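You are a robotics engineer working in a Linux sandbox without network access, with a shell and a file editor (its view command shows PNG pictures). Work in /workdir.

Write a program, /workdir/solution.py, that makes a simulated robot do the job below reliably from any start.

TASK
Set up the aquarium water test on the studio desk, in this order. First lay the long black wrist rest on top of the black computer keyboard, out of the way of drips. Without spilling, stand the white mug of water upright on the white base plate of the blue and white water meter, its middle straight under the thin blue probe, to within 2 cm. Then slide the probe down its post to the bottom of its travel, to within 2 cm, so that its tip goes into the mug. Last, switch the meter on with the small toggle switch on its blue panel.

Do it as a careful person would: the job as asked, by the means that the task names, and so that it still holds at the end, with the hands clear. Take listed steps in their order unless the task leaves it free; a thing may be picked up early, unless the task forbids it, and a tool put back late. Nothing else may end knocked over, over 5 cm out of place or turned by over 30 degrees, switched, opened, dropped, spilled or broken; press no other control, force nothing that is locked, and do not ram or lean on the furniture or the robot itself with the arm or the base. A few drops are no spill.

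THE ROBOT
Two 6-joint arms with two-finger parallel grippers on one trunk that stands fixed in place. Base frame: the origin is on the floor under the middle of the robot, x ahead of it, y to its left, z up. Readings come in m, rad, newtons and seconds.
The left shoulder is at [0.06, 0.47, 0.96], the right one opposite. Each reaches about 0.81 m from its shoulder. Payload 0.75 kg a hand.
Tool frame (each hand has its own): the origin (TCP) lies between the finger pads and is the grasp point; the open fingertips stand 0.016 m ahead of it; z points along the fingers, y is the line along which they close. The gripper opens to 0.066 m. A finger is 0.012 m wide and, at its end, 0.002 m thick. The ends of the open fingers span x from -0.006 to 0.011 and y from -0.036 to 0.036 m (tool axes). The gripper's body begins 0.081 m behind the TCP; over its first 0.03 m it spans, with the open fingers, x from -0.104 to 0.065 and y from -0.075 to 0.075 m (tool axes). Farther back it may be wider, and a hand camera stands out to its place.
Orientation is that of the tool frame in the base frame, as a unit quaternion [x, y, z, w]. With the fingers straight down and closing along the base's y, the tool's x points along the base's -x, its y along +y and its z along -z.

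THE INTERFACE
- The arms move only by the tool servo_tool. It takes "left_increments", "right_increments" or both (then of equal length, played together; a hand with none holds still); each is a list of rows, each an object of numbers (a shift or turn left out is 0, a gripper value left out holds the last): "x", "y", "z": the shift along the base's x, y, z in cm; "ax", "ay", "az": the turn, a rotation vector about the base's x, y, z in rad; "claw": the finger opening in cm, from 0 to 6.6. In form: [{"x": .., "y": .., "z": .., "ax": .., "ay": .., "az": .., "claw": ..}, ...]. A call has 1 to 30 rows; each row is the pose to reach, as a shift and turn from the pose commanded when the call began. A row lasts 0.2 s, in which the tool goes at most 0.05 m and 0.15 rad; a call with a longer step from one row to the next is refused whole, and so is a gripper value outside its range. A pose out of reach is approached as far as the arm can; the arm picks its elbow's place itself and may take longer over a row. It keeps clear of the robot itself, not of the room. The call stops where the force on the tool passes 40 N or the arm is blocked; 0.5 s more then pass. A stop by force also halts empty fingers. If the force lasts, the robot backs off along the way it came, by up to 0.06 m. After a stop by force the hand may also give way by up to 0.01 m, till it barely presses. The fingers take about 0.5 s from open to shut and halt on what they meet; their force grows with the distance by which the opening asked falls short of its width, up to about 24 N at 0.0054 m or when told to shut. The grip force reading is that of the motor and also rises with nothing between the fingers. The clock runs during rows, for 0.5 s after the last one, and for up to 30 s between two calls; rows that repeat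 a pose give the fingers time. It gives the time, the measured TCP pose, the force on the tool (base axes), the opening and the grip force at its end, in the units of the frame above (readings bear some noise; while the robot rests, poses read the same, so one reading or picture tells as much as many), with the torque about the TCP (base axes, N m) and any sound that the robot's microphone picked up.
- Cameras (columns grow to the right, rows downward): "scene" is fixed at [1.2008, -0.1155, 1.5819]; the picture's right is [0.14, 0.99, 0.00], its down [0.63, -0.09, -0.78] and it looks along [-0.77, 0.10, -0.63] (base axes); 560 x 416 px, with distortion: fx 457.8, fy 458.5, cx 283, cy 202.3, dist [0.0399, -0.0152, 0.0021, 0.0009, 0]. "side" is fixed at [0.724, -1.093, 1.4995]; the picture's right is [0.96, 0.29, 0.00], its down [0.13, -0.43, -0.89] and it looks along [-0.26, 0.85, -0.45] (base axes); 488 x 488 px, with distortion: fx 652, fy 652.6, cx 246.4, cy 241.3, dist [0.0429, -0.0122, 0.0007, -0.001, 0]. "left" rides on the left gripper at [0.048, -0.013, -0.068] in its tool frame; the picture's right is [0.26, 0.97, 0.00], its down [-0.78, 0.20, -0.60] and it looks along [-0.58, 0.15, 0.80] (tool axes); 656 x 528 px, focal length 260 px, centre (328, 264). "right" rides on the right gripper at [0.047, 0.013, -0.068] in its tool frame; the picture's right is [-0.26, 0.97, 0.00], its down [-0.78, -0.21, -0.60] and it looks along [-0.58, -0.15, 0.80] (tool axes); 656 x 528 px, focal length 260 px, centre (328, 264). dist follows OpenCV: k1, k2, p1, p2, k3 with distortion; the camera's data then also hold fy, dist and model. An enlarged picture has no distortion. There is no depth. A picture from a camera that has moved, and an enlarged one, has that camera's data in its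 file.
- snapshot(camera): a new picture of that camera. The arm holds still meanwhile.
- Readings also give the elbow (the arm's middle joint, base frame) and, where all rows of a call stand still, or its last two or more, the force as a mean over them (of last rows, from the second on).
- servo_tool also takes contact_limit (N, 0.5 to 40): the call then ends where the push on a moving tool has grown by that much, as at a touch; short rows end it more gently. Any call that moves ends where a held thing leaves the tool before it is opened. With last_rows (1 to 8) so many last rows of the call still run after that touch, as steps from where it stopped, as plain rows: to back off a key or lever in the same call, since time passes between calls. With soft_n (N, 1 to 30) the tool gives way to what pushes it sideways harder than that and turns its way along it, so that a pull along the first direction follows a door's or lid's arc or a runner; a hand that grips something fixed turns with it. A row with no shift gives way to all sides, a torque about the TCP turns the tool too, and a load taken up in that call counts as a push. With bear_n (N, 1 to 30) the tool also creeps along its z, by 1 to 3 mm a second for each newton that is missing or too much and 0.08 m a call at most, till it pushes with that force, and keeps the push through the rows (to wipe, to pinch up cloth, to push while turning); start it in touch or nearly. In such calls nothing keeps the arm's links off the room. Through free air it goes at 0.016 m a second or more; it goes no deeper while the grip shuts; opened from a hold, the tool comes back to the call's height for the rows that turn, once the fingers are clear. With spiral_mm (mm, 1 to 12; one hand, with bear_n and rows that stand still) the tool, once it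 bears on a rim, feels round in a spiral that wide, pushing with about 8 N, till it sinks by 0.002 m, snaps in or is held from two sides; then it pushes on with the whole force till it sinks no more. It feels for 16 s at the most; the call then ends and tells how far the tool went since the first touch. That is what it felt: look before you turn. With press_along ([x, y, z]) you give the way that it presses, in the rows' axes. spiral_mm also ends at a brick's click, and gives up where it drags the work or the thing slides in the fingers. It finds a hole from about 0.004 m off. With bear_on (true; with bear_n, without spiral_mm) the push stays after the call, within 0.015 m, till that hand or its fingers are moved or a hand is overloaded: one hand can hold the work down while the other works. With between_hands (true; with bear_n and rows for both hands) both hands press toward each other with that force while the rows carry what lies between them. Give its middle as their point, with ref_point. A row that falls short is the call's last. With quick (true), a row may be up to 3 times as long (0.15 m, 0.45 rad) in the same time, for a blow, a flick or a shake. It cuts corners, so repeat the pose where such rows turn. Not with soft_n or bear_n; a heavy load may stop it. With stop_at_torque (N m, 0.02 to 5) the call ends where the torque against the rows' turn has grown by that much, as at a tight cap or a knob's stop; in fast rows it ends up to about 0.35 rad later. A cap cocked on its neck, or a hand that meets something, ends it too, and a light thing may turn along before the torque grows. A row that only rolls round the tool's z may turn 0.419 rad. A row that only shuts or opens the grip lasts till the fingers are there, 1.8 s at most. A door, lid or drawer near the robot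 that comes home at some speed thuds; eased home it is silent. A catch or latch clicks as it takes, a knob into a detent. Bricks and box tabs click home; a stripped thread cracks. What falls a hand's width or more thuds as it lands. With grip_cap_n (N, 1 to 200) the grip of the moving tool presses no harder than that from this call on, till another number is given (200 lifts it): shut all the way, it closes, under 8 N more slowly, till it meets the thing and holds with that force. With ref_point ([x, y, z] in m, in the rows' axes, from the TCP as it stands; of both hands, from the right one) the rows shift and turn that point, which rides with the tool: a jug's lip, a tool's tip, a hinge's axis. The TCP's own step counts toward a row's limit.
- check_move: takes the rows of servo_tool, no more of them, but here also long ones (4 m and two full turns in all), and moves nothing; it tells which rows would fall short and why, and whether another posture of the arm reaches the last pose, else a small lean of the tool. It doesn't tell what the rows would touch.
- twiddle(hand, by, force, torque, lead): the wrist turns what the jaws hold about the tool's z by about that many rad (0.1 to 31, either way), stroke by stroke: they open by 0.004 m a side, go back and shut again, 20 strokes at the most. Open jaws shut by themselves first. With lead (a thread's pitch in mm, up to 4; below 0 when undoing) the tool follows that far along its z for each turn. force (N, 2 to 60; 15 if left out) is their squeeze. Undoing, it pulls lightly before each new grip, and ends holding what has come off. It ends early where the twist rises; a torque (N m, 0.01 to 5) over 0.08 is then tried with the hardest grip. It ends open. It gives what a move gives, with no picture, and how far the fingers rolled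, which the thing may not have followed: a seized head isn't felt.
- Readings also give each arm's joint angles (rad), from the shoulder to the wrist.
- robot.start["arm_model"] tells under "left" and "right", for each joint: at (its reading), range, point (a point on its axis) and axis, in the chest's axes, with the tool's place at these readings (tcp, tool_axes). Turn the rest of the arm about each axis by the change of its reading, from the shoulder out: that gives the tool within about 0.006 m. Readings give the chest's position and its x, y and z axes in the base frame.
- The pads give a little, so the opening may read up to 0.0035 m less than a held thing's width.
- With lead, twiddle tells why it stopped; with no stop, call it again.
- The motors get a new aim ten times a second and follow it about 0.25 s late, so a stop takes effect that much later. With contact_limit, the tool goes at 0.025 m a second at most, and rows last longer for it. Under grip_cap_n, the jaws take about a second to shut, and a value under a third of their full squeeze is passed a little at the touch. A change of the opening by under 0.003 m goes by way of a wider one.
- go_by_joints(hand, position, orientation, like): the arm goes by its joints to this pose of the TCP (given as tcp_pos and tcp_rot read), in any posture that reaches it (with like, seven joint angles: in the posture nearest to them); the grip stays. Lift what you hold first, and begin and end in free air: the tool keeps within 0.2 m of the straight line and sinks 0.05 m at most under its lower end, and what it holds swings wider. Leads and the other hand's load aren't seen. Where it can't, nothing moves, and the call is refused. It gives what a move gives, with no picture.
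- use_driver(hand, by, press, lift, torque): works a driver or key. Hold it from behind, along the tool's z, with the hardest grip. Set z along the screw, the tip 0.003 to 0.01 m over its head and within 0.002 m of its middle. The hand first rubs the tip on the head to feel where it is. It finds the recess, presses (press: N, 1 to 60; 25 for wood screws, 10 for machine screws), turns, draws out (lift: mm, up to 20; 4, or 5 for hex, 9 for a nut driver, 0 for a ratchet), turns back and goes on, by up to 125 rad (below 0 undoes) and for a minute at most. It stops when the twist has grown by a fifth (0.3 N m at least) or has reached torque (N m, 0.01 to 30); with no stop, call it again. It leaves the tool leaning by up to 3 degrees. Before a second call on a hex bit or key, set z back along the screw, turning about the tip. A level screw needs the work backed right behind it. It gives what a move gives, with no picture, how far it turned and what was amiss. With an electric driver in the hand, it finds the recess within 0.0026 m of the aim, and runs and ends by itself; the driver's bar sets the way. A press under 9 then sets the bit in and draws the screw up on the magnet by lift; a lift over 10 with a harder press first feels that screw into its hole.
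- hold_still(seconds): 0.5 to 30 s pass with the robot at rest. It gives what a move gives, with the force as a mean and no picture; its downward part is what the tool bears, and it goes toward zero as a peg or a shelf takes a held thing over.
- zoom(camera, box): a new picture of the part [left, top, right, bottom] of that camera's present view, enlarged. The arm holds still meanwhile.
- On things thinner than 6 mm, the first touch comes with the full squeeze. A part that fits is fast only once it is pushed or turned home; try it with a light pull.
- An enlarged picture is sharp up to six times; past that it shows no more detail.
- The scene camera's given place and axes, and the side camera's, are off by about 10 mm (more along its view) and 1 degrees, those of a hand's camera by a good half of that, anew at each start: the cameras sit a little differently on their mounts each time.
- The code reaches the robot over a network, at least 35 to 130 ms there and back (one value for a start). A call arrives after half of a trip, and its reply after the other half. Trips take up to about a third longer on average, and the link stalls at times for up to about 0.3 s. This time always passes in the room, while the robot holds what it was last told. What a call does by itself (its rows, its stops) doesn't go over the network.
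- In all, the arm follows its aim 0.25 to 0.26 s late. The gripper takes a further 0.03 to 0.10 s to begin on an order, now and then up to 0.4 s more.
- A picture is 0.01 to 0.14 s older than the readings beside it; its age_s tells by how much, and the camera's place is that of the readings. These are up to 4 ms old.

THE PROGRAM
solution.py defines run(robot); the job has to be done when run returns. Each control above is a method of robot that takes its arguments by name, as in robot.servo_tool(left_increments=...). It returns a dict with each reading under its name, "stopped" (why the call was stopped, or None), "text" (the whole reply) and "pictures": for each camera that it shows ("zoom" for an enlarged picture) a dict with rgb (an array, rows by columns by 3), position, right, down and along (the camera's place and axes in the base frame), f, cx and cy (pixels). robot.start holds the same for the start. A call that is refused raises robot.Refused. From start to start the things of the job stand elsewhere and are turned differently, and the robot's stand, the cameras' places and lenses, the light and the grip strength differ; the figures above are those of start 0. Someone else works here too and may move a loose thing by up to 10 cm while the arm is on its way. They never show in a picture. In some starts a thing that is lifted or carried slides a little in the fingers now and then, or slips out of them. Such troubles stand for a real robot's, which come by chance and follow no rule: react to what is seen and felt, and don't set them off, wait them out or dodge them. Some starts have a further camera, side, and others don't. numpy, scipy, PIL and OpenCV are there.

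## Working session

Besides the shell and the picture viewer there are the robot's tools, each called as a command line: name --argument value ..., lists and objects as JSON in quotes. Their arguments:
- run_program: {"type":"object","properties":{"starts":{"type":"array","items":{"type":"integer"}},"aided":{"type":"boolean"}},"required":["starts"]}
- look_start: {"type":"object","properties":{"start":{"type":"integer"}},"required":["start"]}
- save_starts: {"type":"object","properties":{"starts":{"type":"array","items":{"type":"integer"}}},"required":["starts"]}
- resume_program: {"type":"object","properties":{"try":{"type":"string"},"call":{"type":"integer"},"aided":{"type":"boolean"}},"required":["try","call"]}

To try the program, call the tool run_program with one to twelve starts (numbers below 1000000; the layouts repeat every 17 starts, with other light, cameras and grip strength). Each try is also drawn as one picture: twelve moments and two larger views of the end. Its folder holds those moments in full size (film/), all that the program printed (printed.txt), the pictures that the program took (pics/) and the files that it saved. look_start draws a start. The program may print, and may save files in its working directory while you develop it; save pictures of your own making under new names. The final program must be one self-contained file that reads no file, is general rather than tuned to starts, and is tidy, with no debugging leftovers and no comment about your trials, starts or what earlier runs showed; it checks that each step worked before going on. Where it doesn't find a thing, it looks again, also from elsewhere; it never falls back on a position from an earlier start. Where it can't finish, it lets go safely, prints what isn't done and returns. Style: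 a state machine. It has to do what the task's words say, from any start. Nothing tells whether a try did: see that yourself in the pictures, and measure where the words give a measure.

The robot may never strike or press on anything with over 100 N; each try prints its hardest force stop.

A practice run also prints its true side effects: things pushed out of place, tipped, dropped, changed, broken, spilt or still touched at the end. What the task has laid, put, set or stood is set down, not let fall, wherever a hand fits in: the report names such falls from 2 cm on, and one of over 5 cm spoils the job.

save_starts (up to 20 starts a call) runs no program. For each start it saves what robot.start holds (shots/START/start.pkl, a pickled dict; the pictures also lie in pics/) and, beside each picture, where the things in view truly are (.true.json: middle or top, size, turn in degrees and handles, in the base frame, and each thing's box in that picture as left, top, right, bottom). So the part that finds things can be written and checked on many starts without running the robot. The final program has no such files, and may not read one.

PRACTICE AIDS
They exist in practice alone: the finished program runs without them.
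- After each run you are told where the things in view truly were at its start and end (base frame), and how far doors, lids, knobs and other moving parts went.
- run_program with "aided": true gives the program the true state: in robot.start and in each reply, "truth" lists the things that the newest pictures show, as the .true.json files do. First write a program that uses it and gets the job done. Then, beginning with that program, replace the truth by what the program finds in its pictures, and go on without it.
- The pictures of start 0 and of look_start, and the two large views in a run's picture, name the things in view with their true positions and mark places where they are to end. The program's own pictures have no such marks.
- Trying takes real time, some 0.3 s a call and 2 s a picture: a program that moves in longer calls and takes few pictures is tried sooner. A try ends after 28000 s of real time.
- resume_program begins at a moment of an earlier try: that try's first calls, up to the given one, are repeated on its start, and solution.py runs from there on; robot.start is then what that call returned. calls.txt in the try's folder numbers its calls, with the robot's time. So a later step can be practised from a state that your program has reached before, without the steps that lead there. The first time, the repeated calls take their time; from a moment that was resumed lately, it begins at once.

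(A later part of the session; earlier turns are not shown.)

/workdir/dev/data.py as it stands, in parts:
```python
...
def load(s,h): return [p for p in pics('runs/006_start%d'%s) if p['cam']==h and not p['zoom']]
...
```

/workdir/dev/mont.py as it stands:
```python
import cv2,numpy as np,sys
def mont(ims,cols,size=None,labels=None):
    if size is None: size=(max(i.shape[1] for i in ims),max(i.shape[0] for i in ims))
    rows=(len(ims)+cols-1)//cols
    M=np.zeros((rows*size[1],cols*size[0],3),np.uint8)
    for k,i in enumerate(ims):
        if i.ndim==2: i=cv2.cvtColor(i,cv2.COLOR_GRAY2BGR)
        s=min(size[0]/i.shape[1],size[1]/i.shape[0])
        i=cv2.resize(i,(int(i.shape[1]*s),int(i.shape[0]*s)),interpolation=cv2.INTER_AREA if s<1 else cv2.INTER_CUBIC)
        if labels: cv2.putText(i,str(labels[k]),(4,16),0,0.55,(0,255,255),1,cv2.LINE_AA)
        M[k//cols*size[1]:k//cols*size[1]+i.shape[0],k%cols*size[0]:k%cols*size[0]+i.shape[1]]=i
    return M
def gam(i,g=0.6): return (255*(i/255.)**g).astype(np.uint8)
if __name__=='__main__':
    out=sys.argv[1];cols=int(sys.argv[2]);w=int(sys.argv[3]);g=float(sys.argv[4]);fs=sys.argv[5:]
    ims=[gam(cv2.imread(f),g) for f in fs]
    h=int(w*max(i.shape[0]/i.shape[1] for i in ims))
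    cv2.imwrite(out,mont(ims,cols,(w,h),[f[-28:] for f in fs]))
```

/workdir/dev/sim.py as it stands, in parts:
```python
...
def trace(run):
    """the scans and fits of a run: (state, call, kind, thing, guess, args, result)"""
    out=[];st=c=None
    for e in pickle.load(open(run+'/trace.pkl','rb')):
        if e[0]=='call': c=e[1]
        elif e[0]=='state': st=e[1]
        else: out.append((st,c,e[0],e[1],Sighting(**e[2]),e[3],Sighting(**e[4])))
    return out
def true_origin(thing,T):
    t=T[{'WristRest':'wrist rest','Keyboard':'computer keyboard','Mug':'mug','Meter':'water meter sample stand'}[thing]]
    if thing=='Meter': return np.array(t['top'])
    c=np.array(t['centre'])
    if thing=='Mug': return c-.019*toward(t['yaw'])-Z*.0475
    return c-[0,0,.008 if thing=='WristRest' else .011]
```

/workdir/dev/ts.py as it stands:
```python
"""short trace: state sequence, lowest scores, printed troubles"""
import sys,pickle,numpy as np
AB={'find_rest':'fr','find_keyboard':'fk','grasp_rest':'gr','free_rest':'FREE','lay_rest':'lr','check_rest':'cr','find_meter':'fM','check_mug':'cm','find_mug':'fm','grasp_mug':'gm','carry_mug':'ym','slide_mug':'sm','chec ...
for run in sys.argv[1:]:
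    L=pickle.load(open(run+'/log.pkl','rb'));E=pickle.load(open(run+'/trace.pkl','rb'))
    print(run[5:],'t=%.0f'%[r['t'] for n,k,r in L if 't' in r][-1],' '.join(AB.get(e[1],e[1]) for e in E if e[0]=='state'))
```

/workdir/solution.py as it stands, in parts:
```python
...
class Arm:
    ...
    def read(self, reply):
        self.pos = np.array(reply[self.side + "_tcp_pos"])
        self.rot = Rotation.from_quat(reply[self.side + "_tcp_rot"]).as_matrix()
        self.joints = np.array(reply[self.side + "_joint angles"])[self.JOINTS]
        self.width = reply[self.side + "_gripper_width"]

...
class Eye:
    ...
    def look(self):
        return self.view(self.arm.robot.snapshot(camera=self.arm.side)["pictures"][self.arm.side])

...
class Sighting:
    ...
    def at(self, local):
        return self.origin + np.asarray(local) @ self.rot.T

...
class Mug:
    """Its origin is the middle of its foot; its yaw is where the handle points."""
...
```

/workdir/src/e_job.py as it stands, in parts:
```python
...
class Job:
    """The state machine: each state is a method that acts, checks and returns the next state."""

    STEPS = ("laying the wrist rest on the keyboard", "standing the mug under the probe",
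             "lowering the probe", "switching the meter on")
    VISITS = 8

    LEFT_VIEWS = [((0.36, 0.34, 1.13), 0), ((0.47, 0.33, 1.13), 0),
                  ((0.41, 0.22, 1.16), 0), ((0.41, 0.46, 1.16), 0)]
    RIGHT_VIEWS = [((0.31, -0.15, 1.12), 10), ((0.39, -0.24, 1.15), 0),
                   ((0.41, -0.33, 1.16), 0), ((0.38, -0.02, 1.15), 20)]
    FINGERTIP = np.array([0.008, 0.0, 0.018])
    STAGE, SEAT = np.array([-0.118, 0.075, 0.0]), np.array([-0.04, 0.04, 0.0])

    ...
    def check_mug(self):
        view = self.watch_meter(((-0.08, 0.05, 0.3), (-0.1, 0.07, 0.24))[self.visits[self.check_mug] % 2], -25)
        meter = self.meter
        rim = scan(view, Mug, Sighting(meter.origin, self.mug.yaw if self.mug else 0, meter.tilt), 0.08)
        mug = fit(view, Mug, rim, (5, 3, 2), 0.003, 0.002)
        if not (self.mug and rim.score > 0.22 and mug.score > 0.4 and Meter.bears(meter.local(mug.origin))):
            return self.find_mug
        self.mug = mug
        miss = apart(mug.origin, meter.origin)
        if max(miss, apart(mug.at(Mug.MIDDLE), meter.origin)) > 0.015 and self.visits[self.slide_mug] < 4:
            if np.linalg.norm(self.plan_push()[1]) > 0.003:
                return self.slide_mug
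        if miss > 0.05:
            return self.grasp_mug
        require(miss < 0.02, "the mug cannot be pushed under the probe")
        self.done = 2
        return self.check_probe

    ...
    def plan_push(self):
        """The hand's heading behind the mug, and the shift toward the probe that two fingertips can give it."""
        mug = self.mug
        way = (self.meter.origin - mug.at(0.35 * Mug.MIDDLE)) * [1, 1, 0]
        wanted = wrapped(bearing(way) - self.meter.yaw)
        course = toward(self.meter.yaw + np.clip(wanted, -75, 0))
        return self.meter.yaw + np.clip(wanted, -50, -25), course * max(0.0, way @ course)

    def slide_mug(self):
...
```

View /workdir/runs/022_start208/film.png

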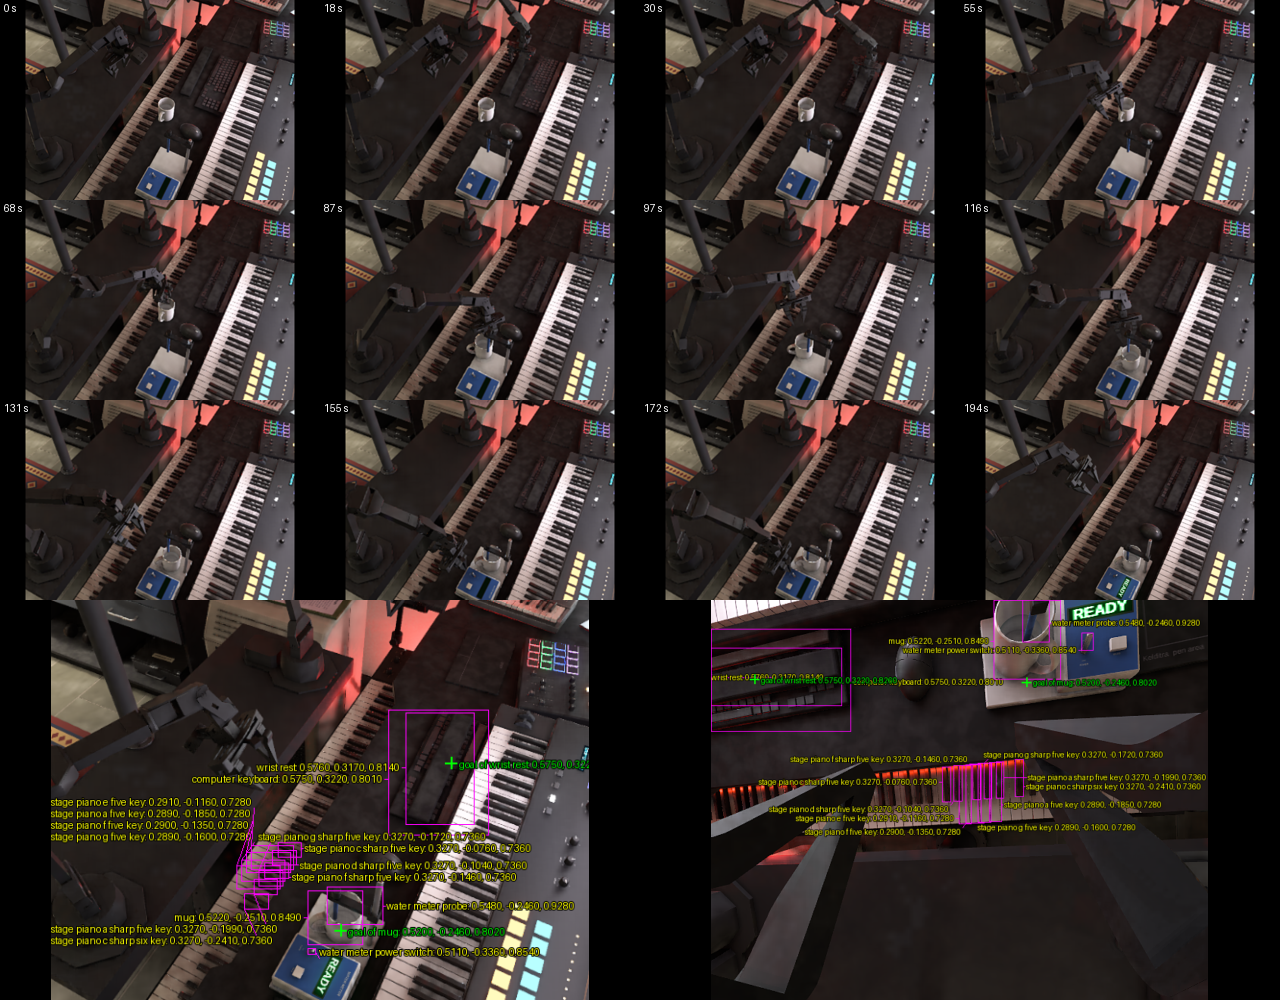

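```bash
cd /workdir; cp solution.py dev/final_v1.py; cat dev/an53.py; head -c 1500 runs/022_start208/calls.txt; ls runs/022_start208/pics | grep right.png | tr '\n' ' '
```

```text
"""the mug relative to the meter, at each look, by state"""
from sim import *
for run in sys.argv[1:]:
    L=pickle.load(open(run+'/log.pkl','rb'));T={t['name']:t for t in L[0][2]['truth']};o='';last=None
    for e in pickle.load(open(run+'/trace.pkl','rb')):
        if e[0]=='state': st=e[1];o+=' '+st.split('_')[0] if st in('grasp_mug','carry_mug','slide_mug','recover') else ''
        elif e[0]=='call':
            n,k,r=L[e[1]]
            for t in r.get('truth',[]): T[t['name']]=t
            if n=='snapshot' and 'mug' in T and 'water meter sample stand' in T:
                x=(*np.round(1e3*(true_origin('Mug',T)-true_origin('Meter',T))),round(T['mug']['yaw']),round(T['mug'].get('tilt',0)))
                if last is None or np.abs(np.subtract(x,last)).max()>2: o+=' (%d,%d,%d y%d t%d)'%x;last=x
    print(run[5:],o)
1 2.3 s servo_tool
2 2.3 s snapshot
3 5.8 s servo_tool
4 5.9 s snapshot
5 12.1 s servo_tool
6 12.2 s snapshot
7 14.8 s servo_tool
8 15.9 s servo_tool
9 16.0 s snapshot
10 17.8 s servo_tool
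11 17.9 s snapshot
12 19.3 s servo_tool
13 20.4 s servo_tool
14 20.5 s snapshot
15 22.2 s servo_tool
16 23.6 s servo_tool
17 23.6 s snapshot
18 25.4 s servo_tool
19 27.2 s servo_tool
20 30.4 s servo_tool
21 31.7 s servo_tool
22 33.5 s servo_tool
23 35.2 s servo_tool
24 37.4 s servo_tool
25 37.4 s snapshot
26 41.9 s servo_tool
27 48.5 s servo_tool
28 52.2 s servo_tool
29 52.3 s snapshot
30 55.4 s servo_tool
31 55.4 s snapshot
32 57.6 s servo_tool
33 60.0 s servo_tool
34 60.1 s snapshot
35 63.2 s servo_tool
36 63.2 s snapshot
37 66.3 s servo_tool
38 66.3 s snapshot
39 68.4 s servo_tool
40 68.5 s snapshot
41 69.8 s servo_tool
42 71.5 s servo_tool
43 71.6 s snapshot
44 73.3 s servo_tool
45 74.6 s servo_tool
46 79.6 s servo_tool
47 80.7 s servo_tool
48 80.8 s snapshot
49 83.5 s servo_tool
50 83.6 s snapshot
51 85.3 s servo_tool
52 86.6 s servo_tool
53 88.0 s servo_tool
54 89.8 s servo_tool
55 91.7 s servo_tool
56 94.3 s servo_tool
57 94.3 s snapshot
58 96.9 s servo_tool
59 96.9 s snapshot
60 98.7 s servo_tool
61 98.7 s snapshot
62 100.7 s servo_tool
63 102.2 s servo_tool
64 104.6 s servo_tool
65 106.2 s servo_tool
66 107.5 s servo_tool
67 109.5 s servo_tool
68 112.0 s servo_tool
69 112.1 s snapshot
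70 114.4 s servo_tool
71 114.5 s snapshot
72 116.2 s servo_tool
73 116.2 s snapshot
74 118.4 s ser000_right.png 036_right.png 039_right.png 042_right.png 045_right.png 047_right.png 050_right.png 053_right.png 060_right.png 062_right.png 071_right.png 074_right.png 076_right.png 086_right.png 088_right.png 091_right.png 100_right.png 103_right.png 105_right.png 115_right.png 117_right.png 119_right.png 122_right.png 129_right.png 131_right.png 133_right.png 141_right.png 143_right.png 145_right.png 151_right.png 
```

```bash
cd /workdir/dev; cat sim.py | head -40; cat > an55.py <<'E'
"""each push: estimate vs truth before, planned vs true shift, final errors"""
from sim import *
def rel(T):
    return true_origin('Mug',T)-true_origin('Meter',T)
for run in sys.argv[1:]:
    L=pickle.load(open(run+'/log.pkl','rb'));T={t['name']:t for t in L[0][2]['truth']};st=None;meter=None;o=''
    E=pickle.load(open(run+'/trace.pkl','rb'))
    for e in E:
        if e[0]=='state': st=e[1]
        elif e[0]=='call':
            for t in L[e[1]][2].get('truth',[]): T[t['name']]=t
        elif e[0]=='fit' and st=='check_mug':
            if e[1]=='Meter': meter=e[4]
            if e[1]=='Mug' and np.linalg.norm(rel(T)[:2])<.075:
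                est=(e[4]['origin']-meter['origin'])[:2]*1e3;tr=rel(T)[:2]*1e3
                o+=' | true(%d,%d) y%d est-err(%.0f,%.0f) dy%d'%(*tr.round(),T['mug']['yaw'],*(est-tr),(e[4]['yaw']-T['mug']['yaw']+180)%360-180)
    print(run[8:],o)
E
python an55.py ../runs/015_* ../runs/018_* ../runs/021_*
```

```text
import sys; sys.path.insert(0,'dev')
import glob,pickle,time
from mont import *
exec(''.join(open(f).read() for f in sorted(glob.glob('src/*.py'))))
np.set_printoptions(precision=4,suppress=True,linewidth=200)
STARTS=[0,2,3,5,6,7,8,9,12,13,14,16]
class FakeRobot: pass
def views(run,h):
    """all views of a hand in a logged run: (view, truth, rgb, arm pose)"""
    L=pickle.load(open(run+'/log.pkl','rb'));r=FakeRobot();r.start=L[0][2];arm=Arm(r,h);eye=Eye(arm);out=[];T={}
    for i,(n,k,rep) in enumerate(L):
        if h+'_tcp_pos' in rep: arm.read(rep)
        for t in rep.get('truth',[]): T[t['name']]=t
        if h in rep.get('pictures',{}):
            if i==0: eye.fields=[]
            v=eye.view(rep['pictures'][h]);v.rgb=rep['pictures'][h]['rgb'];v.truth=dict(T);v.rot=arm.rot;v.width=arm.width;v.mount=eye.mount;v.given=eye.given;v.call=i;out.append(v)
    return out
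def cached(s,h,run='006'):
    return views('runs/%s_start%d'%(run,s),h)
def shown(v,g=.6):
    im=gam(v.rgb[...,::-1],g).copy();im[v.clear<.5]=im[v.clear<.5]*.6+np.array([60,0,0]);return im
def draw(im,v,seen,thing,col=(0,255,0),k=1):
    lens=v.tilted(seen.tilt);P=np.concatenate([e[0] for e in thing.outline(seen.local(lens.place))])
    for u in lens.project(seen.at(P)):
        if np.abs(u).max()<2000: cv2.circle(im,tuple(((u+.5)*k-.5).round().astype(int)),1,col,-1)
def trace(run):
    """the scans and fits of a run: (state, call, kind, thing, guess, args, result)"""
    out=[];st=c=None
    for e in pickle.load(open(run+'/trace.pkl','rb')):
        if e[0]=='call': c=e[1]
        elif e[0]=='state': st=e[1]
        else: out.append((st,c,e[0],e[1],Sighting(**e[2]),e[3],Sighting(**e[4])))
    return out
def true_origin(thing,T):
    t=T[{'WristRest':'wrist rest','Keyboard':'computer keyboard','Mug':'mug','Meter':'water meter sample stand'}[thing]]
    if thing=='Meter': return np.array(t['top'])
    c=np.array(t['centre'])
    if thing=='Mug': return c-.019*toward(t['yaw'])-Z*.0475
    return c-[0,0,.008 if thing=='WristRest' else .011]Traceback (most recent call last):
  File "/workdir/dev/an55.py", line 14, in <module>
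    if e[1]=='Mug' and np.linalg.norm(rel(T)[:2])<.075:
                                      ~~~^^^
  File "/workdir/dev/an55.py", line 4, in rel
    return true_origin('Mug',T)-true_origin('Meter',T)
           ~~~~~~~~~~~^^^^^^^^^
  File "/workdir/dev/sim.py", line 38, in true_origin
    if thing=='Mug': return c-.019*toward(t['yaw'])-Z*.0475
                                   ^^^^^^
NameError: name 'toward' is not defined
```

```bash
cd /workdir; sed -i 's/run\[8:\]/run[5:]/' dev/an55.py; python dev/an55.py runs/015_* runs/018_* runs/021_*
```

```text
015_start100  | true(-37,40) y-135 est-err(-1,-0) dy-8 | true(8,9) y-133 est-err(0,1) dy-10
015_start101  | true(-27,42) y-136 est-err(-4,-0) dy-6 | true(9,10) y-140 est-err(-2,1) dy-2
015_start102  | true(-35,39) y-138 est-err(-0,-1) dy-4 | true(-35,39) y-138 est-err(1,-0) dy-4 | true(8,9) y-132 est-err(0,0) dy-10
015_start103  | true(-40,41) y-139 est-err(-3,0) dy-1 | true(-40,41) y-139 est-err(-2,-1) dy-5 | true(9,9) y-142 est-err(-1,0) dy2
015_start104  | true(-37,39) y-138 est-err(-2,-1) dy-6 | true(8,8) y-137 est-err(-0,1) dy-7
015_start105  | true(-33,38) y-136 est-err(1,-0) dy-9 | true(8,4) y-139 est-err(1,-0) dy-6
015_start106  | true(-38,46) y-138 est-err(-2,-2) dy-1 | true(9,12) y-136 est-err(-1,1) dy-3 | true(10,11) y-137 est-err(-2,0) dy-4
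015_start107  | true(-36,43) y-137 est-err(-1,-1) dy-9 | true(9,8) y-133 est-err(-0,1) dy-13
015_start108  | true(-39,35) y-136 est-err(2,1) dy-9 | true(-39,35) y-136 est-err(3,1) dy-9 | true(4,6) y-136 est-err(0,0) dy-9
015_start109  | true(-36,46) y-139 est-err(-2,-2) dy-2 | true(10,14) y-138 est-err(-1,0) dy-3 | true(12,10) y-140 est-err(-0,1) dy-1 | true(13,9) y-141 est-err(-0,1) dy0
015_start110  | true(-33,49) y-141 est-err(-3,-2) dy0 | true(11,8) y-143 est-err(-1,1) dy1
015_start111  | true(-38,32) y-157 est-err(3,3) dy-8 | true(5,0) y-159 est-err(-0,1) dy-6 | true(8,-1) y-159 est-err(-1,1) dy-7
018_start118  | true(-26,45) y-154 est-err(-1,-1) dy-5 | true(9,6) y-157 est-err(-0,0) dy-2
018_start18  | true(-39,42) y-165 est-err(-1,0) dy2 | true(11,5) y-160 est-err(-2,1) dy0
018_start24  | true(-22,52) y-148 est-err(-4,-2) dy-11 | true(15,9) y-145 est-err(-1,1) dy-14 | true(18,7) y-144 est-err(-2,1) dy-15
018_start31  | true(-35,39) y-162 est-err(2,1) dy1 | true(9,3) y-160 est-err(-0,-0) dy0
018_start37  | true(-36,38) y-163 est-err(0,0) dy2 | true(9,4) y-163 est-err(-1,1) dy2
018_start40  | true(-59,46) y-143 est-err(1,1) dy-5 | true(-37,38) y-158 est-err(1,1) dy-4 | true(6,2) y-157 est-err(0,-0) dy-5
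021_start118  | true(-37,45) y-150 est-err(-2,-1) dy-10 | true(8,6) y-152 est-err(-0,1) dy-8
021_start24  | true(-34,47) y-157 est-err(-4,-2) dy3 | true(9,7) y-156 est-err(-1,1) dy1
021_start37  | true(-35,40) y-158 est-err(0,1) dy-2 | true(6,4) y-161 est-err(-1,0) dy1
```

```bash
cd /workdir; python - <<'E'
p='src/e_job.py'; s=open(p).read()
def rep(a,b):
    global s
    assert s.count(a)==1,(a,s.count(a)); s=s.replace(a,b)
rep('''        mug = self.mug
        way = (self.meter.origin - mug.at(0.35 * Mug.MIDDLE)) * [1, 1, 0]
''','''        way = (self.meter.origin - self.mug.at(0.4 * Mug.MIDDLE)) * [1, 1, 0]
''')
rep('''        return self.meter.yaw + np.clip(wanted, -50, -25), course * max(0.0, way @ course)
''','''        length = max(0.0, way @ course)
        # The mug cannot be pulled back, so a long push stops short and is finished after another look.
        return self.meter.yaw + np.clip(wanted, -50, -25), course * (length - 0.022 if length > 0.036 else length)
''')
rep("self.visits[self.slide_mug] < 4","self.visits[self.slide_mug] < 6")
rep("np.linalg.norm(self.plan_push()[1]) > 0.003","np.linalg.norm(self.plan_push()[1]) > 0.005")
rep("VISITS = 8","VISITS = 12")
open(p,'w').write(s)
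E
cat > dev/exp_only.py <<'E'


_Job = Job
class Job(_Job):
    """dev: the mug only"""
    def find_rest(self):
        self.done = 1
        return self.find_meter
    def check_probe(self): return None
E
cat src/*.py dev/exp_only.py dev/rec.py > solution.py; python -c "import solution"
```

```text
(no output)
```

run_program --starts '[208,210,211,212,109,24]' --aided true

```text
start 208: the program ran to its end; ended at 87 s after 55 calls; force stops 0; side effects: none; picture: runs/023_start208/film.png
truly, at the start (base frame, m): wrist rest middle [0.42, 0.36, 0.798], turned -87.0 degrees; computer keyboard middle [0.575, 0.322, 0.801], turned -89.0 degrees; mug middle [0.398, -0.026, 0.837], turned -90.0 degrees; water meter sample stand top [0.52, -0.246, 0.802], turned -90.0 degrees; water meter probe middle [0.548, -0.246, 1.03], slid to 0.0011 (shut 0.0, open 0.103); water meter power switch middle [0.5, -0.336, 0.854], turned to -0.0 degrees (shut 0.0, open 50.0); computer keyboard space bar key middle [0.519, 0.396, 0.806], slid to -0.0 (shut 0.0, open 0.002); stage piano a sharp one key middle [0.327, 0.462, 0.736], turned to -0.0 degrees (shut 0.0, open 3.0); stage piano g sharp one key middle [0.327, 0.488, 0.736], turned to -0.0 degrees (shut 0.0, open 3.0); computer keyboard z key middle [0.539, 0.504, 0.806], slid to -0.0 (shut 0.0, open 0.002); stage piano f sharp one key middle [0.327, 0.515, 0.736], turned to -0.0 degrees (shut 0.0, open 3.0); stage piano c sharp two key middle [0.327, 0.42, 0.736], turned to -0.0 degrees (shut 0.0, open 3.0); stage piano a one key middle [0.289, 0.476, 0.728], turned to -0.0 degrees (shut 0.0, open 3.0); stage piano d sharp two key middle [0.327, 0.392, 0.736], turned to -0.0 degrees (shut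 0.0, open 3.0); stage piano b one key middle [0.29, 0.451, 0.728], turned to -0.0 degrees (shut 0.0, open 3.0); stage piano g one key middle [0.289, 0.501, 0.728], turned to -0.0 degrees (shut 0.0, open 3.0)
truly, at the end (base frame, m): wrist rest middle [0.42, 0.36, 0.798], turned -87.0 degrees; computer keyboard middle [0.575, 0.322, 0.801], turned -89.0 degrees; mug middle [0.516, -0.249, 0.849], turned -142.0 degrees; water meter sample stand top [0.52, -0.246, 0.802], turned -90.0 degrees; water meter probe middle [0.548, -0.246, 1.03], slid to 0.0013 (shut 0.0, open 0.103); water meter power switch middle [0.5, -0.336, 0.854], turned to -0.0 degrees (shut 0.0, open 50.0); water meter read button middle [0.505, -0.383, 0.845], slid to -0.0 (shut 0.0, open 0.002); water meter middle [0.535, -0.301, 0.931], turned -90.0 degrees; computer mouse middle [0.55, -0.045, 0.811], turned -98.0 degrees; workstation b five key middle [0.728, -0.17, 0.854], turned to -0.0 degrees (shut 0.0, open 3.0); workstation c six key middle [0.729, -0.189, 0.854], turned to -0.0 degrees (shut 0.0, open 3.0); workstation a five key middle [0.727, -0.144, 0.854], turned to -0.0 degrees (shut 0.0, open 3.0); workstation d six key middle [0.729, -0.214, 0.854], turned to -0.0 degrees (shut 0.0, open 3.0); workstation e six key middle [0.729, -0.24, 0.854], turned to -0.0 degrees (shut 0.0, open 3.0); workstation g five key middle [0.727, -0.12, 0.854], turned to -0.0 degrees (shut 0.0, open 3.0); workstation f six key middle [0.728, -0.259, 0.854], turned to -0.0 degrees (shut 0.0, open 3.0)
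truly, parts that move: water meter probe slides from 0 (shut) to 103 (open) mm: 1.1 at the start, 1.1 to 1.3 on the way, 1.3 at the end; water meter power switch turns from 0 (shut) to 50 (open) degrees: -0 at the start, -0 to -0 on the way, -0 at the end; computer keyboard space bar key slides from 0 (shut) to 2 (open) mm: -0 at the start, -0 to -0 on the way, -0 at the end; stage piano a sharp one key turns from 0 (shut) to 3 (open) degrees: -0 at the start, -0 to -0 on the way, -0 at the end; stage piano g sharp one key turns from 0 (shut) to 3 (open) degrees: -0 at the start, -0 to -0 on the way, -0 at the end; computer keyboard z key slides from 0 (shut) to 2 (open) mm: -0 at the start, -0 to -0 on the way, -0 at the end; stage piano f sharp one key turns from 0 (shut) to 3 (open) degrees: -0 at the start, -0 to -0 on the way, -0 at the end; stage piano c sharp two key turns from 0 (shut) to 3 (open) degrees: -0 at the start, -0 to -0 on the way, -0 at the end

start 210: the program ran to its end; ended at 87 s after 55 calls; force stops 0; side effects: none; picture: runs/023_start210/film.png
truly, at the start (base frame, m): wrist rest middle [0.356, 0.399, 0.798], turned 95.0 degrees; computer keyboard middle [0.536, 0.406, 0.801], turned 87.0 degrees; mug middle [0.395, -0.159, 0.837], turned -90.0 degrees; water meter sample stand top [0.52, -0.246, 0.802], turned -90.0 degrees; water meter probe middle [0.548, -0.246, 1.03], slid to 0.0011 (shut 0.0, open 0.103); water meter power switch middle [0.499, -0.336, 0.854], turned to -0.0 degrees (shut 0.0, open 50.0); water meter read button middle [0.505, -0.383, 0.845], slid to -0.0 (shut 0.0, open 0.002); stage piano a sharp one key middle [0.327, 0.462, 0.736], turned to -0.0 degrees (shut 0.0, open 3.0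); stage piano g sharp one key middle [0.327, 0.488, 0.736], turned to -0.0 degrees (shut 0.0, open 3.0); stage piano f sharp one key middle [0.327, 0.515, 0.736], turned to -0.0 degrees (shut 0.0, open 3.0); stage piano c sharp two key middle [0.327, 0.42, 0.736], turned to -0.0 degrees (shut 0.0, open 3.0); stage piano c sharp six key middle [0.327, -0.241, 0.736], turned to -0.0 degrees (shut 0.0, open 3.0); stage piano a one key middle [0.29, 0.476, 0.728], turned to -0.0 degrees (shut 0.0, open 3.0); stage piano d sharp two key middle [0.327, 0.392, 0.736], turned to -0.0 degrees (shut 0.0, open 3.0); stage piano b one key middle [0.29, 0.45, 0.728], turned to -0.0 degrees (shut 0.0, open 3.0); stage piano a sharp five key middle [0.327, -0.199, 0.736], turned to -0.0 degrees (shut 0.0, open 3.0)
truly, at the end (base frame, m): wrist rest middle [0.356, 0.399, 0.798], turned 95.0 degrees; computer keyboard middle [0.536, 0.406, 0.801], turned 87.0 degrees; mug middle [0.511, -0.253, 0.849], turned -137.0 degrees; water meter sample stand top [0.52, -0.246, 0.802], turned -90.0 degrees; water meter probe middle [0.548, -0.246, 1.03], slid to 0.0013 (shut 0.0, open 0.103); water meter power switch middle [0.499, -0.336, 0.854], turned to -0.0 degrees (shut 0.0, open 50.0); water meter read button middle [0.505, -0.383, 0.845], slid to -0.0 (shut 0.0, open 0.002); water meter middle [0.535, -0.301, 0.931], turned -90.0 degrees; computer mouse middle [0.55, -0.045, 0.811], turned -98.0 degrees; workstation b five key middle [0.728, -0.17, 0.854], turned to -0.0 degrees (shut 0.0, open 3.0); workstation c six key middle [0.729, -0.189, 0.854], turned to -0.0 degrees (shut 0.0, open 3.0); workstation d six key middle [0.729, -0.214, 0.854], turned to -0.0 degrees (shut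 0.0, open 3.0); workstation a five key middle [0.727, -0.145, 0.854], turned to -0.0 degrees (shut 0.0, open 3.0); workstation e six key middle [0.729, -0.24, 0.854], turned to -0.0 degrees (shut 0.0, open 3.0); stage piano a sharp five key middle [0.327, -0.199, 0.736], turned to -0.0 degrees (shut 0.0, open 3.0); stage piano g sharp five key middle [0.327, -0.173, 0.736], turned to -0.0 degrees (shut 0.0, open 3.0)
truly, parts that move: water meter probe slides from 0 (shut) to 103 (open) mm: 1.1 at the start, 1.1 to 1.3 on the way, 1.3 at the end; water meter power switch turns from 0 (shut) to 50 (open) degrees: -0 at the start, -0 to -0 on the way, -0 at the end; water meter read button slides from 0 (shut) to 2 (open) mm: -0 at the start, -0 to -0 on the way, -0 at the end; stage piano a sharp one key turns from 0 (shut) to 3 (open) degrees: -0 at the start, -0 to -0 on the way, -0 at the end; stage piano g sharp one key turns from 0 (shut) to 3 (open) degrees: -0 at the start, -0 to -0 on the way, -0 at the end; stage piano f sharp one key turns from 0 (shut) to 3 (open) degrees: -0 at the start, -0 to -0 on the way, -0 at the end; stage piano c sharp two key turns from 0 (shut) to 3 (open) degrees: -0 at the start, -0 to -0 on the way, -0 at the end; stage piano c sharp six key turns from 0 (shut) to 3 (open) degrees: -0 at the start, -0 to -0 on the way, -0 at the end

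start 211: the program ran to its end; ended at 86 s after 53 calls; force stops 0; side effects: none; picture: runs/023_start211/film.png
truly, at the start (base frame, m): wrist rest middle [0.451, 0.251, 0.798], turned -81.0 degrees; computer keyboard middle [0.625, 0.272, 0.801], turned -89.0 degrees; mug middle [0.423, -0.211, 0.837], turned -90.0 degrees; water meter sample stand top [0.57, -0.296, 0.802], turned -90.0 degrees; water meter probe middle [0.598, -0.296, 1.03], slid to 0.0011 (shut 0.0, open 0.103); water meter power switch middle [0.549, -0.386, 0.854], turned to -0.0 degrees (shut 0.0, open 50.0)
truly, at the end (base frame, m): wrist rest middle [0.451, 0.251, 0.798], turned -81.0 degrees; computer keyboard middle [0.625, 0.272, 0.801], turned -89.0 degrees; mug middle [0.566, -0.3, 0.849], turned -144.0 degrees; water meter sample stand top [0.57, -0.296, 0.802], turned -90.0 degrees; water meter probe middle [0.598, -0.296, 1.03], slid to 0.0013 (shut 0.0, open 0.103); water meter power switch middle [0.549, -0.386, 0.854], turned to -0.0 degrees (shut 0.0, open 50.0); water meter read button middle [0.555, -0.433, 0.845], slid to -0.0 (shut 0.0, open 0.002); water meter middle [0.585, -0.351, 0.931], turned -90.0 degrees; computer mouse middle [0.6, -0.095, 0.811], turned -98.0 degrees; workstation b five key middle [0.778, -0.22, 0.854], turned to -0.0 degrees (shut 0.0, open 3.0); workstation c six key middle [0.779, -0.239, 0.854], turned to -0.0 degrees (shut 0.0, open 3.0); workstation d six key middle [0.779, -0.264, 0.854], turned to -0.0 degrees (shut 0.0, open 3.0); workstation a five key middle [0.777, -0.195, 0.854], turned to -0.0 degrees (shut 0.0, open 3.0); workstation e six key middle [0.779, -0.29, 0.854], turned to -0.0 degrees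 (shut 0.0, open 3.0); workstation f six key middle [0.778, -0.309, 0.854], turned to -0.0 degrees (shut 0.0, open 3.0); workstation g five key middle [0.777, -0.17, 0.854], turned to -0.0 degrees (shut 0.0, open 3.0)
truly, parts that move: water meter probe slides from 0 (shut) to 103 (open) mm: 1.1 at the start, 1.1 to 1.3 on the way, 1.3 at the end; water meter power switch turns from 0 (shut) to 50 (open) degrees: -0 at the start, -0 to -0 on the way, -0 at the end; water meter read button slides from 0 (shut) to 2 (open) mm: -0 at the start, -0 to -0 on the way, -0 at the end; stage piano a sharp five key turns from 0 (shut) to 3 (open) degrees: -0 at the start, -0 to -0 on the way, -0 at the end; stage piano g sharp five key turns from 0 (shut) to 3 (open) degrees: -0 at the start, -0 to -0 on the way, -0 at the end; stage piano f sharp five key turns from 0 (shut) to 3 (open) degrees: -0 at the start, -0 to -0 on the way, -0 at the end; stage piano c sharp six key turns from 0 (shut) to 3 (open) degrees: -0 at the start, -0 to -0 on the way, -0 at the end; stage piano a five key turns from 0 (shut) to 3 (open) degrees: -0 at the start, -0 to -0 on the way, -0 at the end

start 212: the program ran to its end; ended at 87 s after 56 calls; force stops 0; side effects: none; picture: runs/023_start212/film.png
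truly, at the start (base frame, m): wrist rest middle [0.515, 0.33, 0.798], turned -89.0 degrees; computer keyboard middle [0.625, 0.322, 0.801], turned -89.0 degrees; mug middle [0.427, -0.126, 0.837], turned -90.0 degrees; water meter sample stand top [0.57, -0.246, 0.802], turned -90.0 degrees; water meter probe middle [0.598, -0.246, 1.03], slid to 0.0011 (shut 0.0, open 0.103); water meter power switch middle [0.549, -0.336, 0.854], turned to -0.0 degrees (shut 0.0, open 50.0); stage piano a sharp one key middle [0.377, 0.462, 0.736], turned to -0.0 degrees (shut 0.0, open 3.0); stage piano g sharp one key middle [0.377, 0.488, 0.736], turned to -0.0 degrees (shut 0.0, open 3.0); stage piano a one key middle [0.34, 0.476, 0.728], turned to -0.0 degrees (shut 0.0, open 3.0); stage piano f sharp one key middle [0.377, 0.515, 0.736], turned to -0.0 degrees (shut 0.0, open 3.0); stage piano b one key middle [0.34, 0.45, 0.728], turned to -0.0 degrees (shut 0.0, open 3.0); stage piano c sharp two key middle [0.377, 0.42, 0.736], turned to -0.0 degrees (shut 0.0, open 3.0); stage piano g one key middle [0.34, 0.501, 0.728], turned to -0.0 degrees (shut 0.0, open 3.0); stage piano c two key middle [0.341, 0.431, 0.728], turned to -0.0 degrees (shut 0.0, open 3.0); stage piano f one key middle [0.34, 0.526, 0.728], turned to -0.0 degrees (shut 0.0, open 3.0); stage piano d sharp two key middle [0.377, 0.392, 0.736], turned to -0.0 degrees (shut 0.0, open 3.0)
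truly, at the end (base frame, m): wrist rest middle [0.515, 0.33, 0.798], turned -89.0 degrees; computer keyboard middle [0.625, 0.322, 0.801], turned -89.0 degrees; mug middle [0.561, -0.25, 0.849], turned -144.0 degrees; water meter sample stand top [0.57, -0.246, 0.802], turned -90.0 degrees; water meter probe middle [0.598, -0.246, 1.03], slid to 0.0013 (shut 0.0, open 0.103); water meter power switch middle [0.549, -0.336, 0.854], turned to -0.0 degrees (shut 0.0, open 50.0); water meter read button middle [0.555, -0.383, 0.845], slid to -0.0 (shut 0.0, open 0.002); water meter middle [0.585, -0.301, 0.931], turned -90.0 degrees; computer mouse middle [0.6, -0.045, 0.811], turned -98.0 degrees; workstation b five key middle [0.778, -0.17, 0.854], turned to -0.0 degrees (shut 0.0, open 3.0); workstation c six key middle [0.779, -0.189, 0.854], turned to -0.0 degrees (shut 0.0, open 3.0); workstation d six key middle [0.779, -0.214, 0.854], turned to -0.0 degrees (shut 0.0, open 3.0); workstation a five key middle [0.777, -0.145, 0.854], turned to -0.0 degrees (shut 0.0, open 3.0); workstation e six key middle [0.779, -0.24, 0.854], turned to -0.0 degrees (shut 0.0, open 3.0); workstation f six key middle [0.778, -0.259, 0.854], turned to -0.0 degrees (shut 0.0, open 3.0); workstation g five key middle [0.777, -0.12, 0.854], turned to -0.0 degrees (shut 0.0, open 3.0)
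truly, parts that move: water meter probe slides from 0 (shut) to 103 (open) mm: 1.1 at the start, 1.1 to 1.3 on the way, 1.3 at the end; water meter power switch turns from 0 (shut) to 50 (open) degrees: -0 at the start, -0 to -0 on the way, -0 at the end; stage piano a sharp one key turns from 0 (shut) to 3 (open) degrees: -0 at the start, -0 to -0 on the way, -0 at the end; stage piano g sharp one key turns from 0 (shut) to 3 (open) degrees: -0 at the start, -0 to -0 on the way, -0 at the end; stage piano a one key turns from 0 (shut) to 3 (open) degrees: -0 at the start, -0 to -0 on the way, -0 at the end; stage piano f sharp one key turns from 0 (shut) to 3 (open) degrees: -0 at the start, -0 to -0 on the way, -0 at the end; stage piano b one key turns from 0 (shut) to 3 (open) degrees: -0 at the start, -0 to -0 on the way, -0 at the end; stage piano c sharp two key turns from 0 (shut) to 3 (open) degrees: -0 at the start, -0 to -0 on the way, -0 at the end

start 109: the program ran to its end; ended at 85 s after 53 calls; force stops 0; side effects: none; picture: runs/023_start109/film.png
truly, at the start (base frame, m): wrist rest middle [0.451, 0.251, 0.798], turned -81.0 degrees; computer keyboard middle [0.625, 0.272, 0.801], turned -89.0 degrees; mug middle [0.423, -0.211, 0.837], turned -90.0 degrees; water meter sample stand top [0.57, -0.296, 0.802], turned -90.0 degrees; water meter probe middle [0.598, -0.296, 1.03], slid to 0.0011 (shut 0.0, open 0.103); water meter power switch middle [0.549, -0.386, 0.854], turned to -0.0 degrees (shut 0.0, open 50.0); stage piano f sharp one key middle [0.377, 0.465, 0.736], turned to -0.0 degrees (shut 0.0, open 3.0); water meter read button middle [0.555, -0.433, 0.845], slid to -0.0 (shut 0.0, open 0.002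); stage piano g sharp one key middle [0.377, 0.438, 0.736], turned to -0.0 degrees (shut 0.0, open 3.0); stage piano d sharp one key middle [0.377, 0.507, 0.736], turned to -0.0 degrees (shut 0.0, open 3.0); stage piano f one key middle [0.34, 0.476, 0.728], turned to -0.0 degrees (shut 0.0, open 3.0); stage piano g one key middle [0.34, 0.451, 0.728], turned to -0.0 degrees (shut 0.0, open 3.0); stage piano e one key middle [0.341, 0.495, 0.728], turned to -0.0 degrees (shut 0.0, open 3.0); stage piano a sharp one key middle [0.377, 0.412, 0.736], turned to -0.0 degrees (shut 0.0, open 3.0); stage piano c sharp six key middle [0.377, -0.291, 0.736], turned to -0.0 degrees (shut 0.0, open 3.0); stage piano a one key middle [0.34, 0.426, 0.728], turned to -0.0 degrees (shut 0.0, open 3.0)
truly, at the end (base frame, m): wrist rest middle [0.451, 0.251, 0.798], turned -81.0 degrees; computer keyboard middle [0.625, 0.272, 0.801], turned -89.0 degrees; mug middle [0.561, -0.3, 0.849], turned -144.0 degrees; water meter sample stand top [0.57, -0.296, 0.802], turned -90.0 degrees; water meter probe middle [0.598, -0.296, 1.03], slid to 0.0013 (shut 0.0, open 0.103); water meter power switch middle [0.549, -0.386, 0.854], turned to -0.0 degrees (shut 0.0, open 50.0); water meter read button middle [0.555, -0.433, 0.845], slid to -0.0 (shut 0.0, open 0.002); water meter middle [0.585, -0.351, 0.931], turned -90.0 degrees; computer mouse middle [0.6, -0.095, 0.811], turned -98.0 degrees; workstation b five key middle [0.778, -0.22, 0.854], turned to -0.0 degrees (shut 0.0, open 3.0); workstation c six key middle [0.779, -0.239, 0.854], turned to -0.0 degrees (shut 0.0, open 3.0); workstation d six key middle [0.779, -0.264, 0.854], turned to -0.0 degrees (shut 0.0, open 3.0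); workstation a five key middle [0.777, -0.195, 0.854], turned to -0.0 degrees (shut 0.0, open 3.0); workstation e six key middle [0.779, -0.29, 0.854], turned to -0.0 degrees (shut 0.0, open 3.0); workstation g five key middle [0.777, -0.17, 0.854], turned to -0.0 degrees (shut 0.0, open 3.0); workstation f six key middle [0.778, -0.309, 0.854], turned to -0.0 degrees (shut 0.0, open 3.0)
truly, parts that move: water meter probe slides from 0 (shut) to 103 (open) mm: 1.1 at the start, 1.1 to 1.3 on the way, 1.3 at the end; water meter power switch turns from 0 (shut) to 50 (open) degrees: -0 at the start, -0 to -0 on the way, -0 at the end; stage piano f sharp one key turns from 0 (shut) to 3 (open) degrees: -0 at the start, -0 to -0 on the way, -0 at the end; water meter read button slides from 0 (shut) to 2 (open) mm: -0 at the start, -0 to -0 on the way, -0 at the end; stage piano g sharp one key turns from 0 (shut) to 3 (open) degrees: -0 at the start, -0 to -0 on the way, -0 at the end; stage piano d sharp one key turns from 0 (shut) to 3 (open) degrees: -0 at the start, -0 to -0 on the way, -0 at the end; stage piano f one key turns from 0 (shut) to 3 (open) degrees: -0 at the start, -0 to -0 on the way, -0 at the end; stage piano g one key turns from 0 (shut) to 3 (open) degrees: -0 at the start, -0 to -0 on the way, -0 at the end

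start 24: the program ran to its end; ended at 91 s after 55 calls; force stops 0; side effects: none; picture: runs/023_start24/film.png
truly, at the start (base frame, m): wrist rest middle [0.451, 0.251, 0.798], turned -81.0 degrees; computer keyboard middle [0.625, 0.272, 0.801], turned -89.0 degrees; mug middle [0.423, -0.211, 0.837], turned -90.0 degrees; water meter sample stand top [0.57, -0.296, 0.802], turned -90.0 degrees; water meter probe middle [0.598, -0.296, 1.03], slid to 0.0011 (shut 0.0, open 0.103); water meter power switch middle [0.55, -0.386, 0.854], turned to -0.0 degrees (shut 0.0, open 50.0); stage piano f sharp one key middle [0.377, 0.465, 0.736], turned to -0.0 degrees (shut 0.0, open 3.0); stage piano g sharp one key middle [0.377, 0.438, 0.736], turned to -0.0 degrees (shut 0.0, open 3.0); stage piano d sharp one key middle [0.377, 0.507, 0.736], turned to -0.0 degrees (shut 0.0, open 3.0); stage piano f one key middle [0.34, 0.476, 0.728], turned to -0.0 degrees (shut 0.0, open 3.0); stage piano g one key middle [0.339, 0.451, 0.728], turned to -0.0 degrees (shut 0.0, open 3.0); stage piano e one key middle [0.341, 0.495, 0.728], turned to -0.0 degrees (shut 0.0, open 3.0); stage piano a sharp one key middle [0.377, 0.412, 0.736], turned to -0.0 degrees (shut 0.0, open 3.0); stage piano a one key middle [0.339, 0.426, 0.728], turned to -0.0 degrees (shut 0.0, open 3.0); stage piano c sharp one key middle [0.377, 0.535, 0.736], turned to -0.0 degrees (shut 0.0, open 3.0); stage piano d one key middle [0.342, 0.521, 0.728], turned to -0.0 degrees (shut 0.0, open 3.0)
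truly, at the end (base frame, m): wrist rest middle [0.451, 0.251, 0.798], turned -81.0 degrees; computer keyboard middle [0.625, 0.272, 0.801], turned -89.0 degrees; mug middle [0.565, -0.298, 0.849], turned -144.0 degrees; water meter sample stand top [0.57, -0.296, 0.802], turned -90.0 degrees; water meter probe middle [0.598, -0.296, 1.03], slid to 0.0013 (shut 0.0, open 0.103); water meter power switch middle [0.55, -0.386, 0.854], turned to -0.0 degrees (shut 0.0, open 50.0); water meter read button middle [0.555, -0.433, 0.845], slid to -0.0 (shut 0.0, open 0.002); water meter middle [0.585, -0.351, 0.931], turned -90.0 degrees; computer mouse middle [0.6, -0.095, 0.811], turned -98.0 degrees; workstation b five key middle [0.778, -0.22, 0.854], turned to -0.0 degrees (shut 0.0, open 3.0); workstation c six key middle [0.779, -0.239, 0.854], turned to -0.0 degrees (shut 0.0, open 3.0); workstation d six key middle [0.779, -0.264, 0.854], turned to -0.0 degrees (shut 0.0, open 3.0); workstation a five key middle [0.777, -0.194, 0.854], turned to -0.0 degrees (shut 0.0, open 3.0); workstation e six key middle [0.779, -0.29, 0.854], turned to -0.0 degrees (shut 0.0, open 3.0); workstation f six key middle [0.778, -0.309, 0.854], turned to -0.0 degrees (shut 0.0, open 3.0); workstation g five key middle [0.777, -0.17, 0.854], turned to -0.0 degrees (shut 0.0, open 3.0)
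truly, parts that move: water meter probe slides from 0 (shut) to 103 (open) mm: 1.1 at the start, 1.1 to 1.3 on the way, 1.3 at the end; water meter power switch turns from 0 (shut) to 50 (open) degrees: -0 at the start, -0 to -0 on the way, -0 at the end; stage piano f sharp one key turns from 0 (shut) to 3 (open) degrees: -0 at the start, -0 to -0 on the way, -0 at the end; stage piano g sharp one key turns from 0 (shut) to 3 (open) degrees: -0 at the start, -0 to -0 on the way, -0 at the end; stage piano d sharp one key turns from 0 (shut) to 3 (open) degrees: -0 at the start, -0 to -0 on the way, -0 at the end; stage piano f one key turns from 0 (shut) to 3 (open) degrees: -0 at the start, -0 to -0 on the way, -0 at the end; stage piano g one key turns from 0 (shut) to 3 (open) degrees: -0 at the start, -0 to -0 on the way, -0 at the end; stage piano e one key turns from 0 (shut) to 3 (open) degrees: -0 at the start, -0 to -0 on the way, -0 at the end
```

```bash
cd /workdir; python dev/an55.py runs/023_*; python dev/ts.py runs/023_*
```

```text
023_start109  | true(-36,47) y-140 est-err(-2,-3) dy-1 | true(-8,25) y-140 est-err(-1,-1) dy-1 | true(6,7) y-144 est-err(1,1) dy2
023_start208  | true(-36,45) y-136 est-err(-2,-2) dy-3 | true(-6,24) y-137 est-err(-2,-1) dy-2 | true(11,9) y-142 est-err(0,0) dy2
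023_start210  | true(-42,36) y-137 est-err(2,1) dy-8 | true(-14,17) y-137 est-err(1,0) dy-8 | true(5,6) y-137 est-err(0,-1) dy-8
023_start211  | true(-32,45) y-140 est-err(-5,-2) dy-4 | true(-5,25) y-139 est-err(-3,1) dy-9 | true(11,7) y-144 est-err(-3,1) dy-2
023_start212  | true(-34,48) y-140 est-err(-4,-2) dy-1 | true(-4,25) y-140 est-err(-2,-0) dy-1 | true(6,7) y-144 est-err(-1,1) dy1
023_start24  | true(-37,50) y-139 est-err(-4,-3) dy-3 | true(-3,26) y-140 est-err(-3,-0) dy-2 | true(10,9) y-144 est-err(-2,1) dy1
023_start109 t=85 fr fM cm fm gm ym cm sm cm sm cm cp
023_start208 t=86 fr fM cm fm gm ym cm sm cm sm cm cp
023_start210 t=87 fr fM cm fm gm ym cm sm cm sm cm cp
023_start211 t=86 fr fM cm fm gm ym cm sm cm sm cm cp
023_start212 t=87 fr fM cm fm gm ym cm sm cm sm cm cp
023_start24 t=91 fr fM cm fm gm ym cm sm cm sm cm cp
```

```bash
cd /workdir; sed -i 's#self.mug.at(0.4 \* Mug.MIDDLE)#self.mug.at(Mug.MIDDLE / 3)#' src/e_job.py; cat src/*.py > solution.py; python -c "import solution"; cp solution.py dev/final_v2.py; md5sum solution.py; grep -n "#" solution.py; grep -n "print\|open(\|truth\|pickle" solution.py
```

```text
7b4370651e6b52c0b508fec1cf15d43b  solution.py
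59:# ---------------------------------------------------------------- arms
228:# ---------------------------------------------------------------- pictures
502:# ---------------------------------------------------------------- things
694:# ---------------------------------------------------------------- the job
800:    # the wrist rest
858:        # Close to the keyboard, the far finger draws the wrist rest away from it on the way down.
903:    # the meter and the mug
1020:        # Astride the edge of the plate the mug would tip, so trouble on this leg takes it back first.
1038:        # The mug cannot be pulled back, so a long push stops short and is finished after another look.
1057:    # the probe and the switch
746:                print(f"{state.__name__}: {trouble}")
757:        print("Not done: " + "; ".join(self.STEPS[self.done:]) if self.STEPS[self.done:] else "The job is done.")
```

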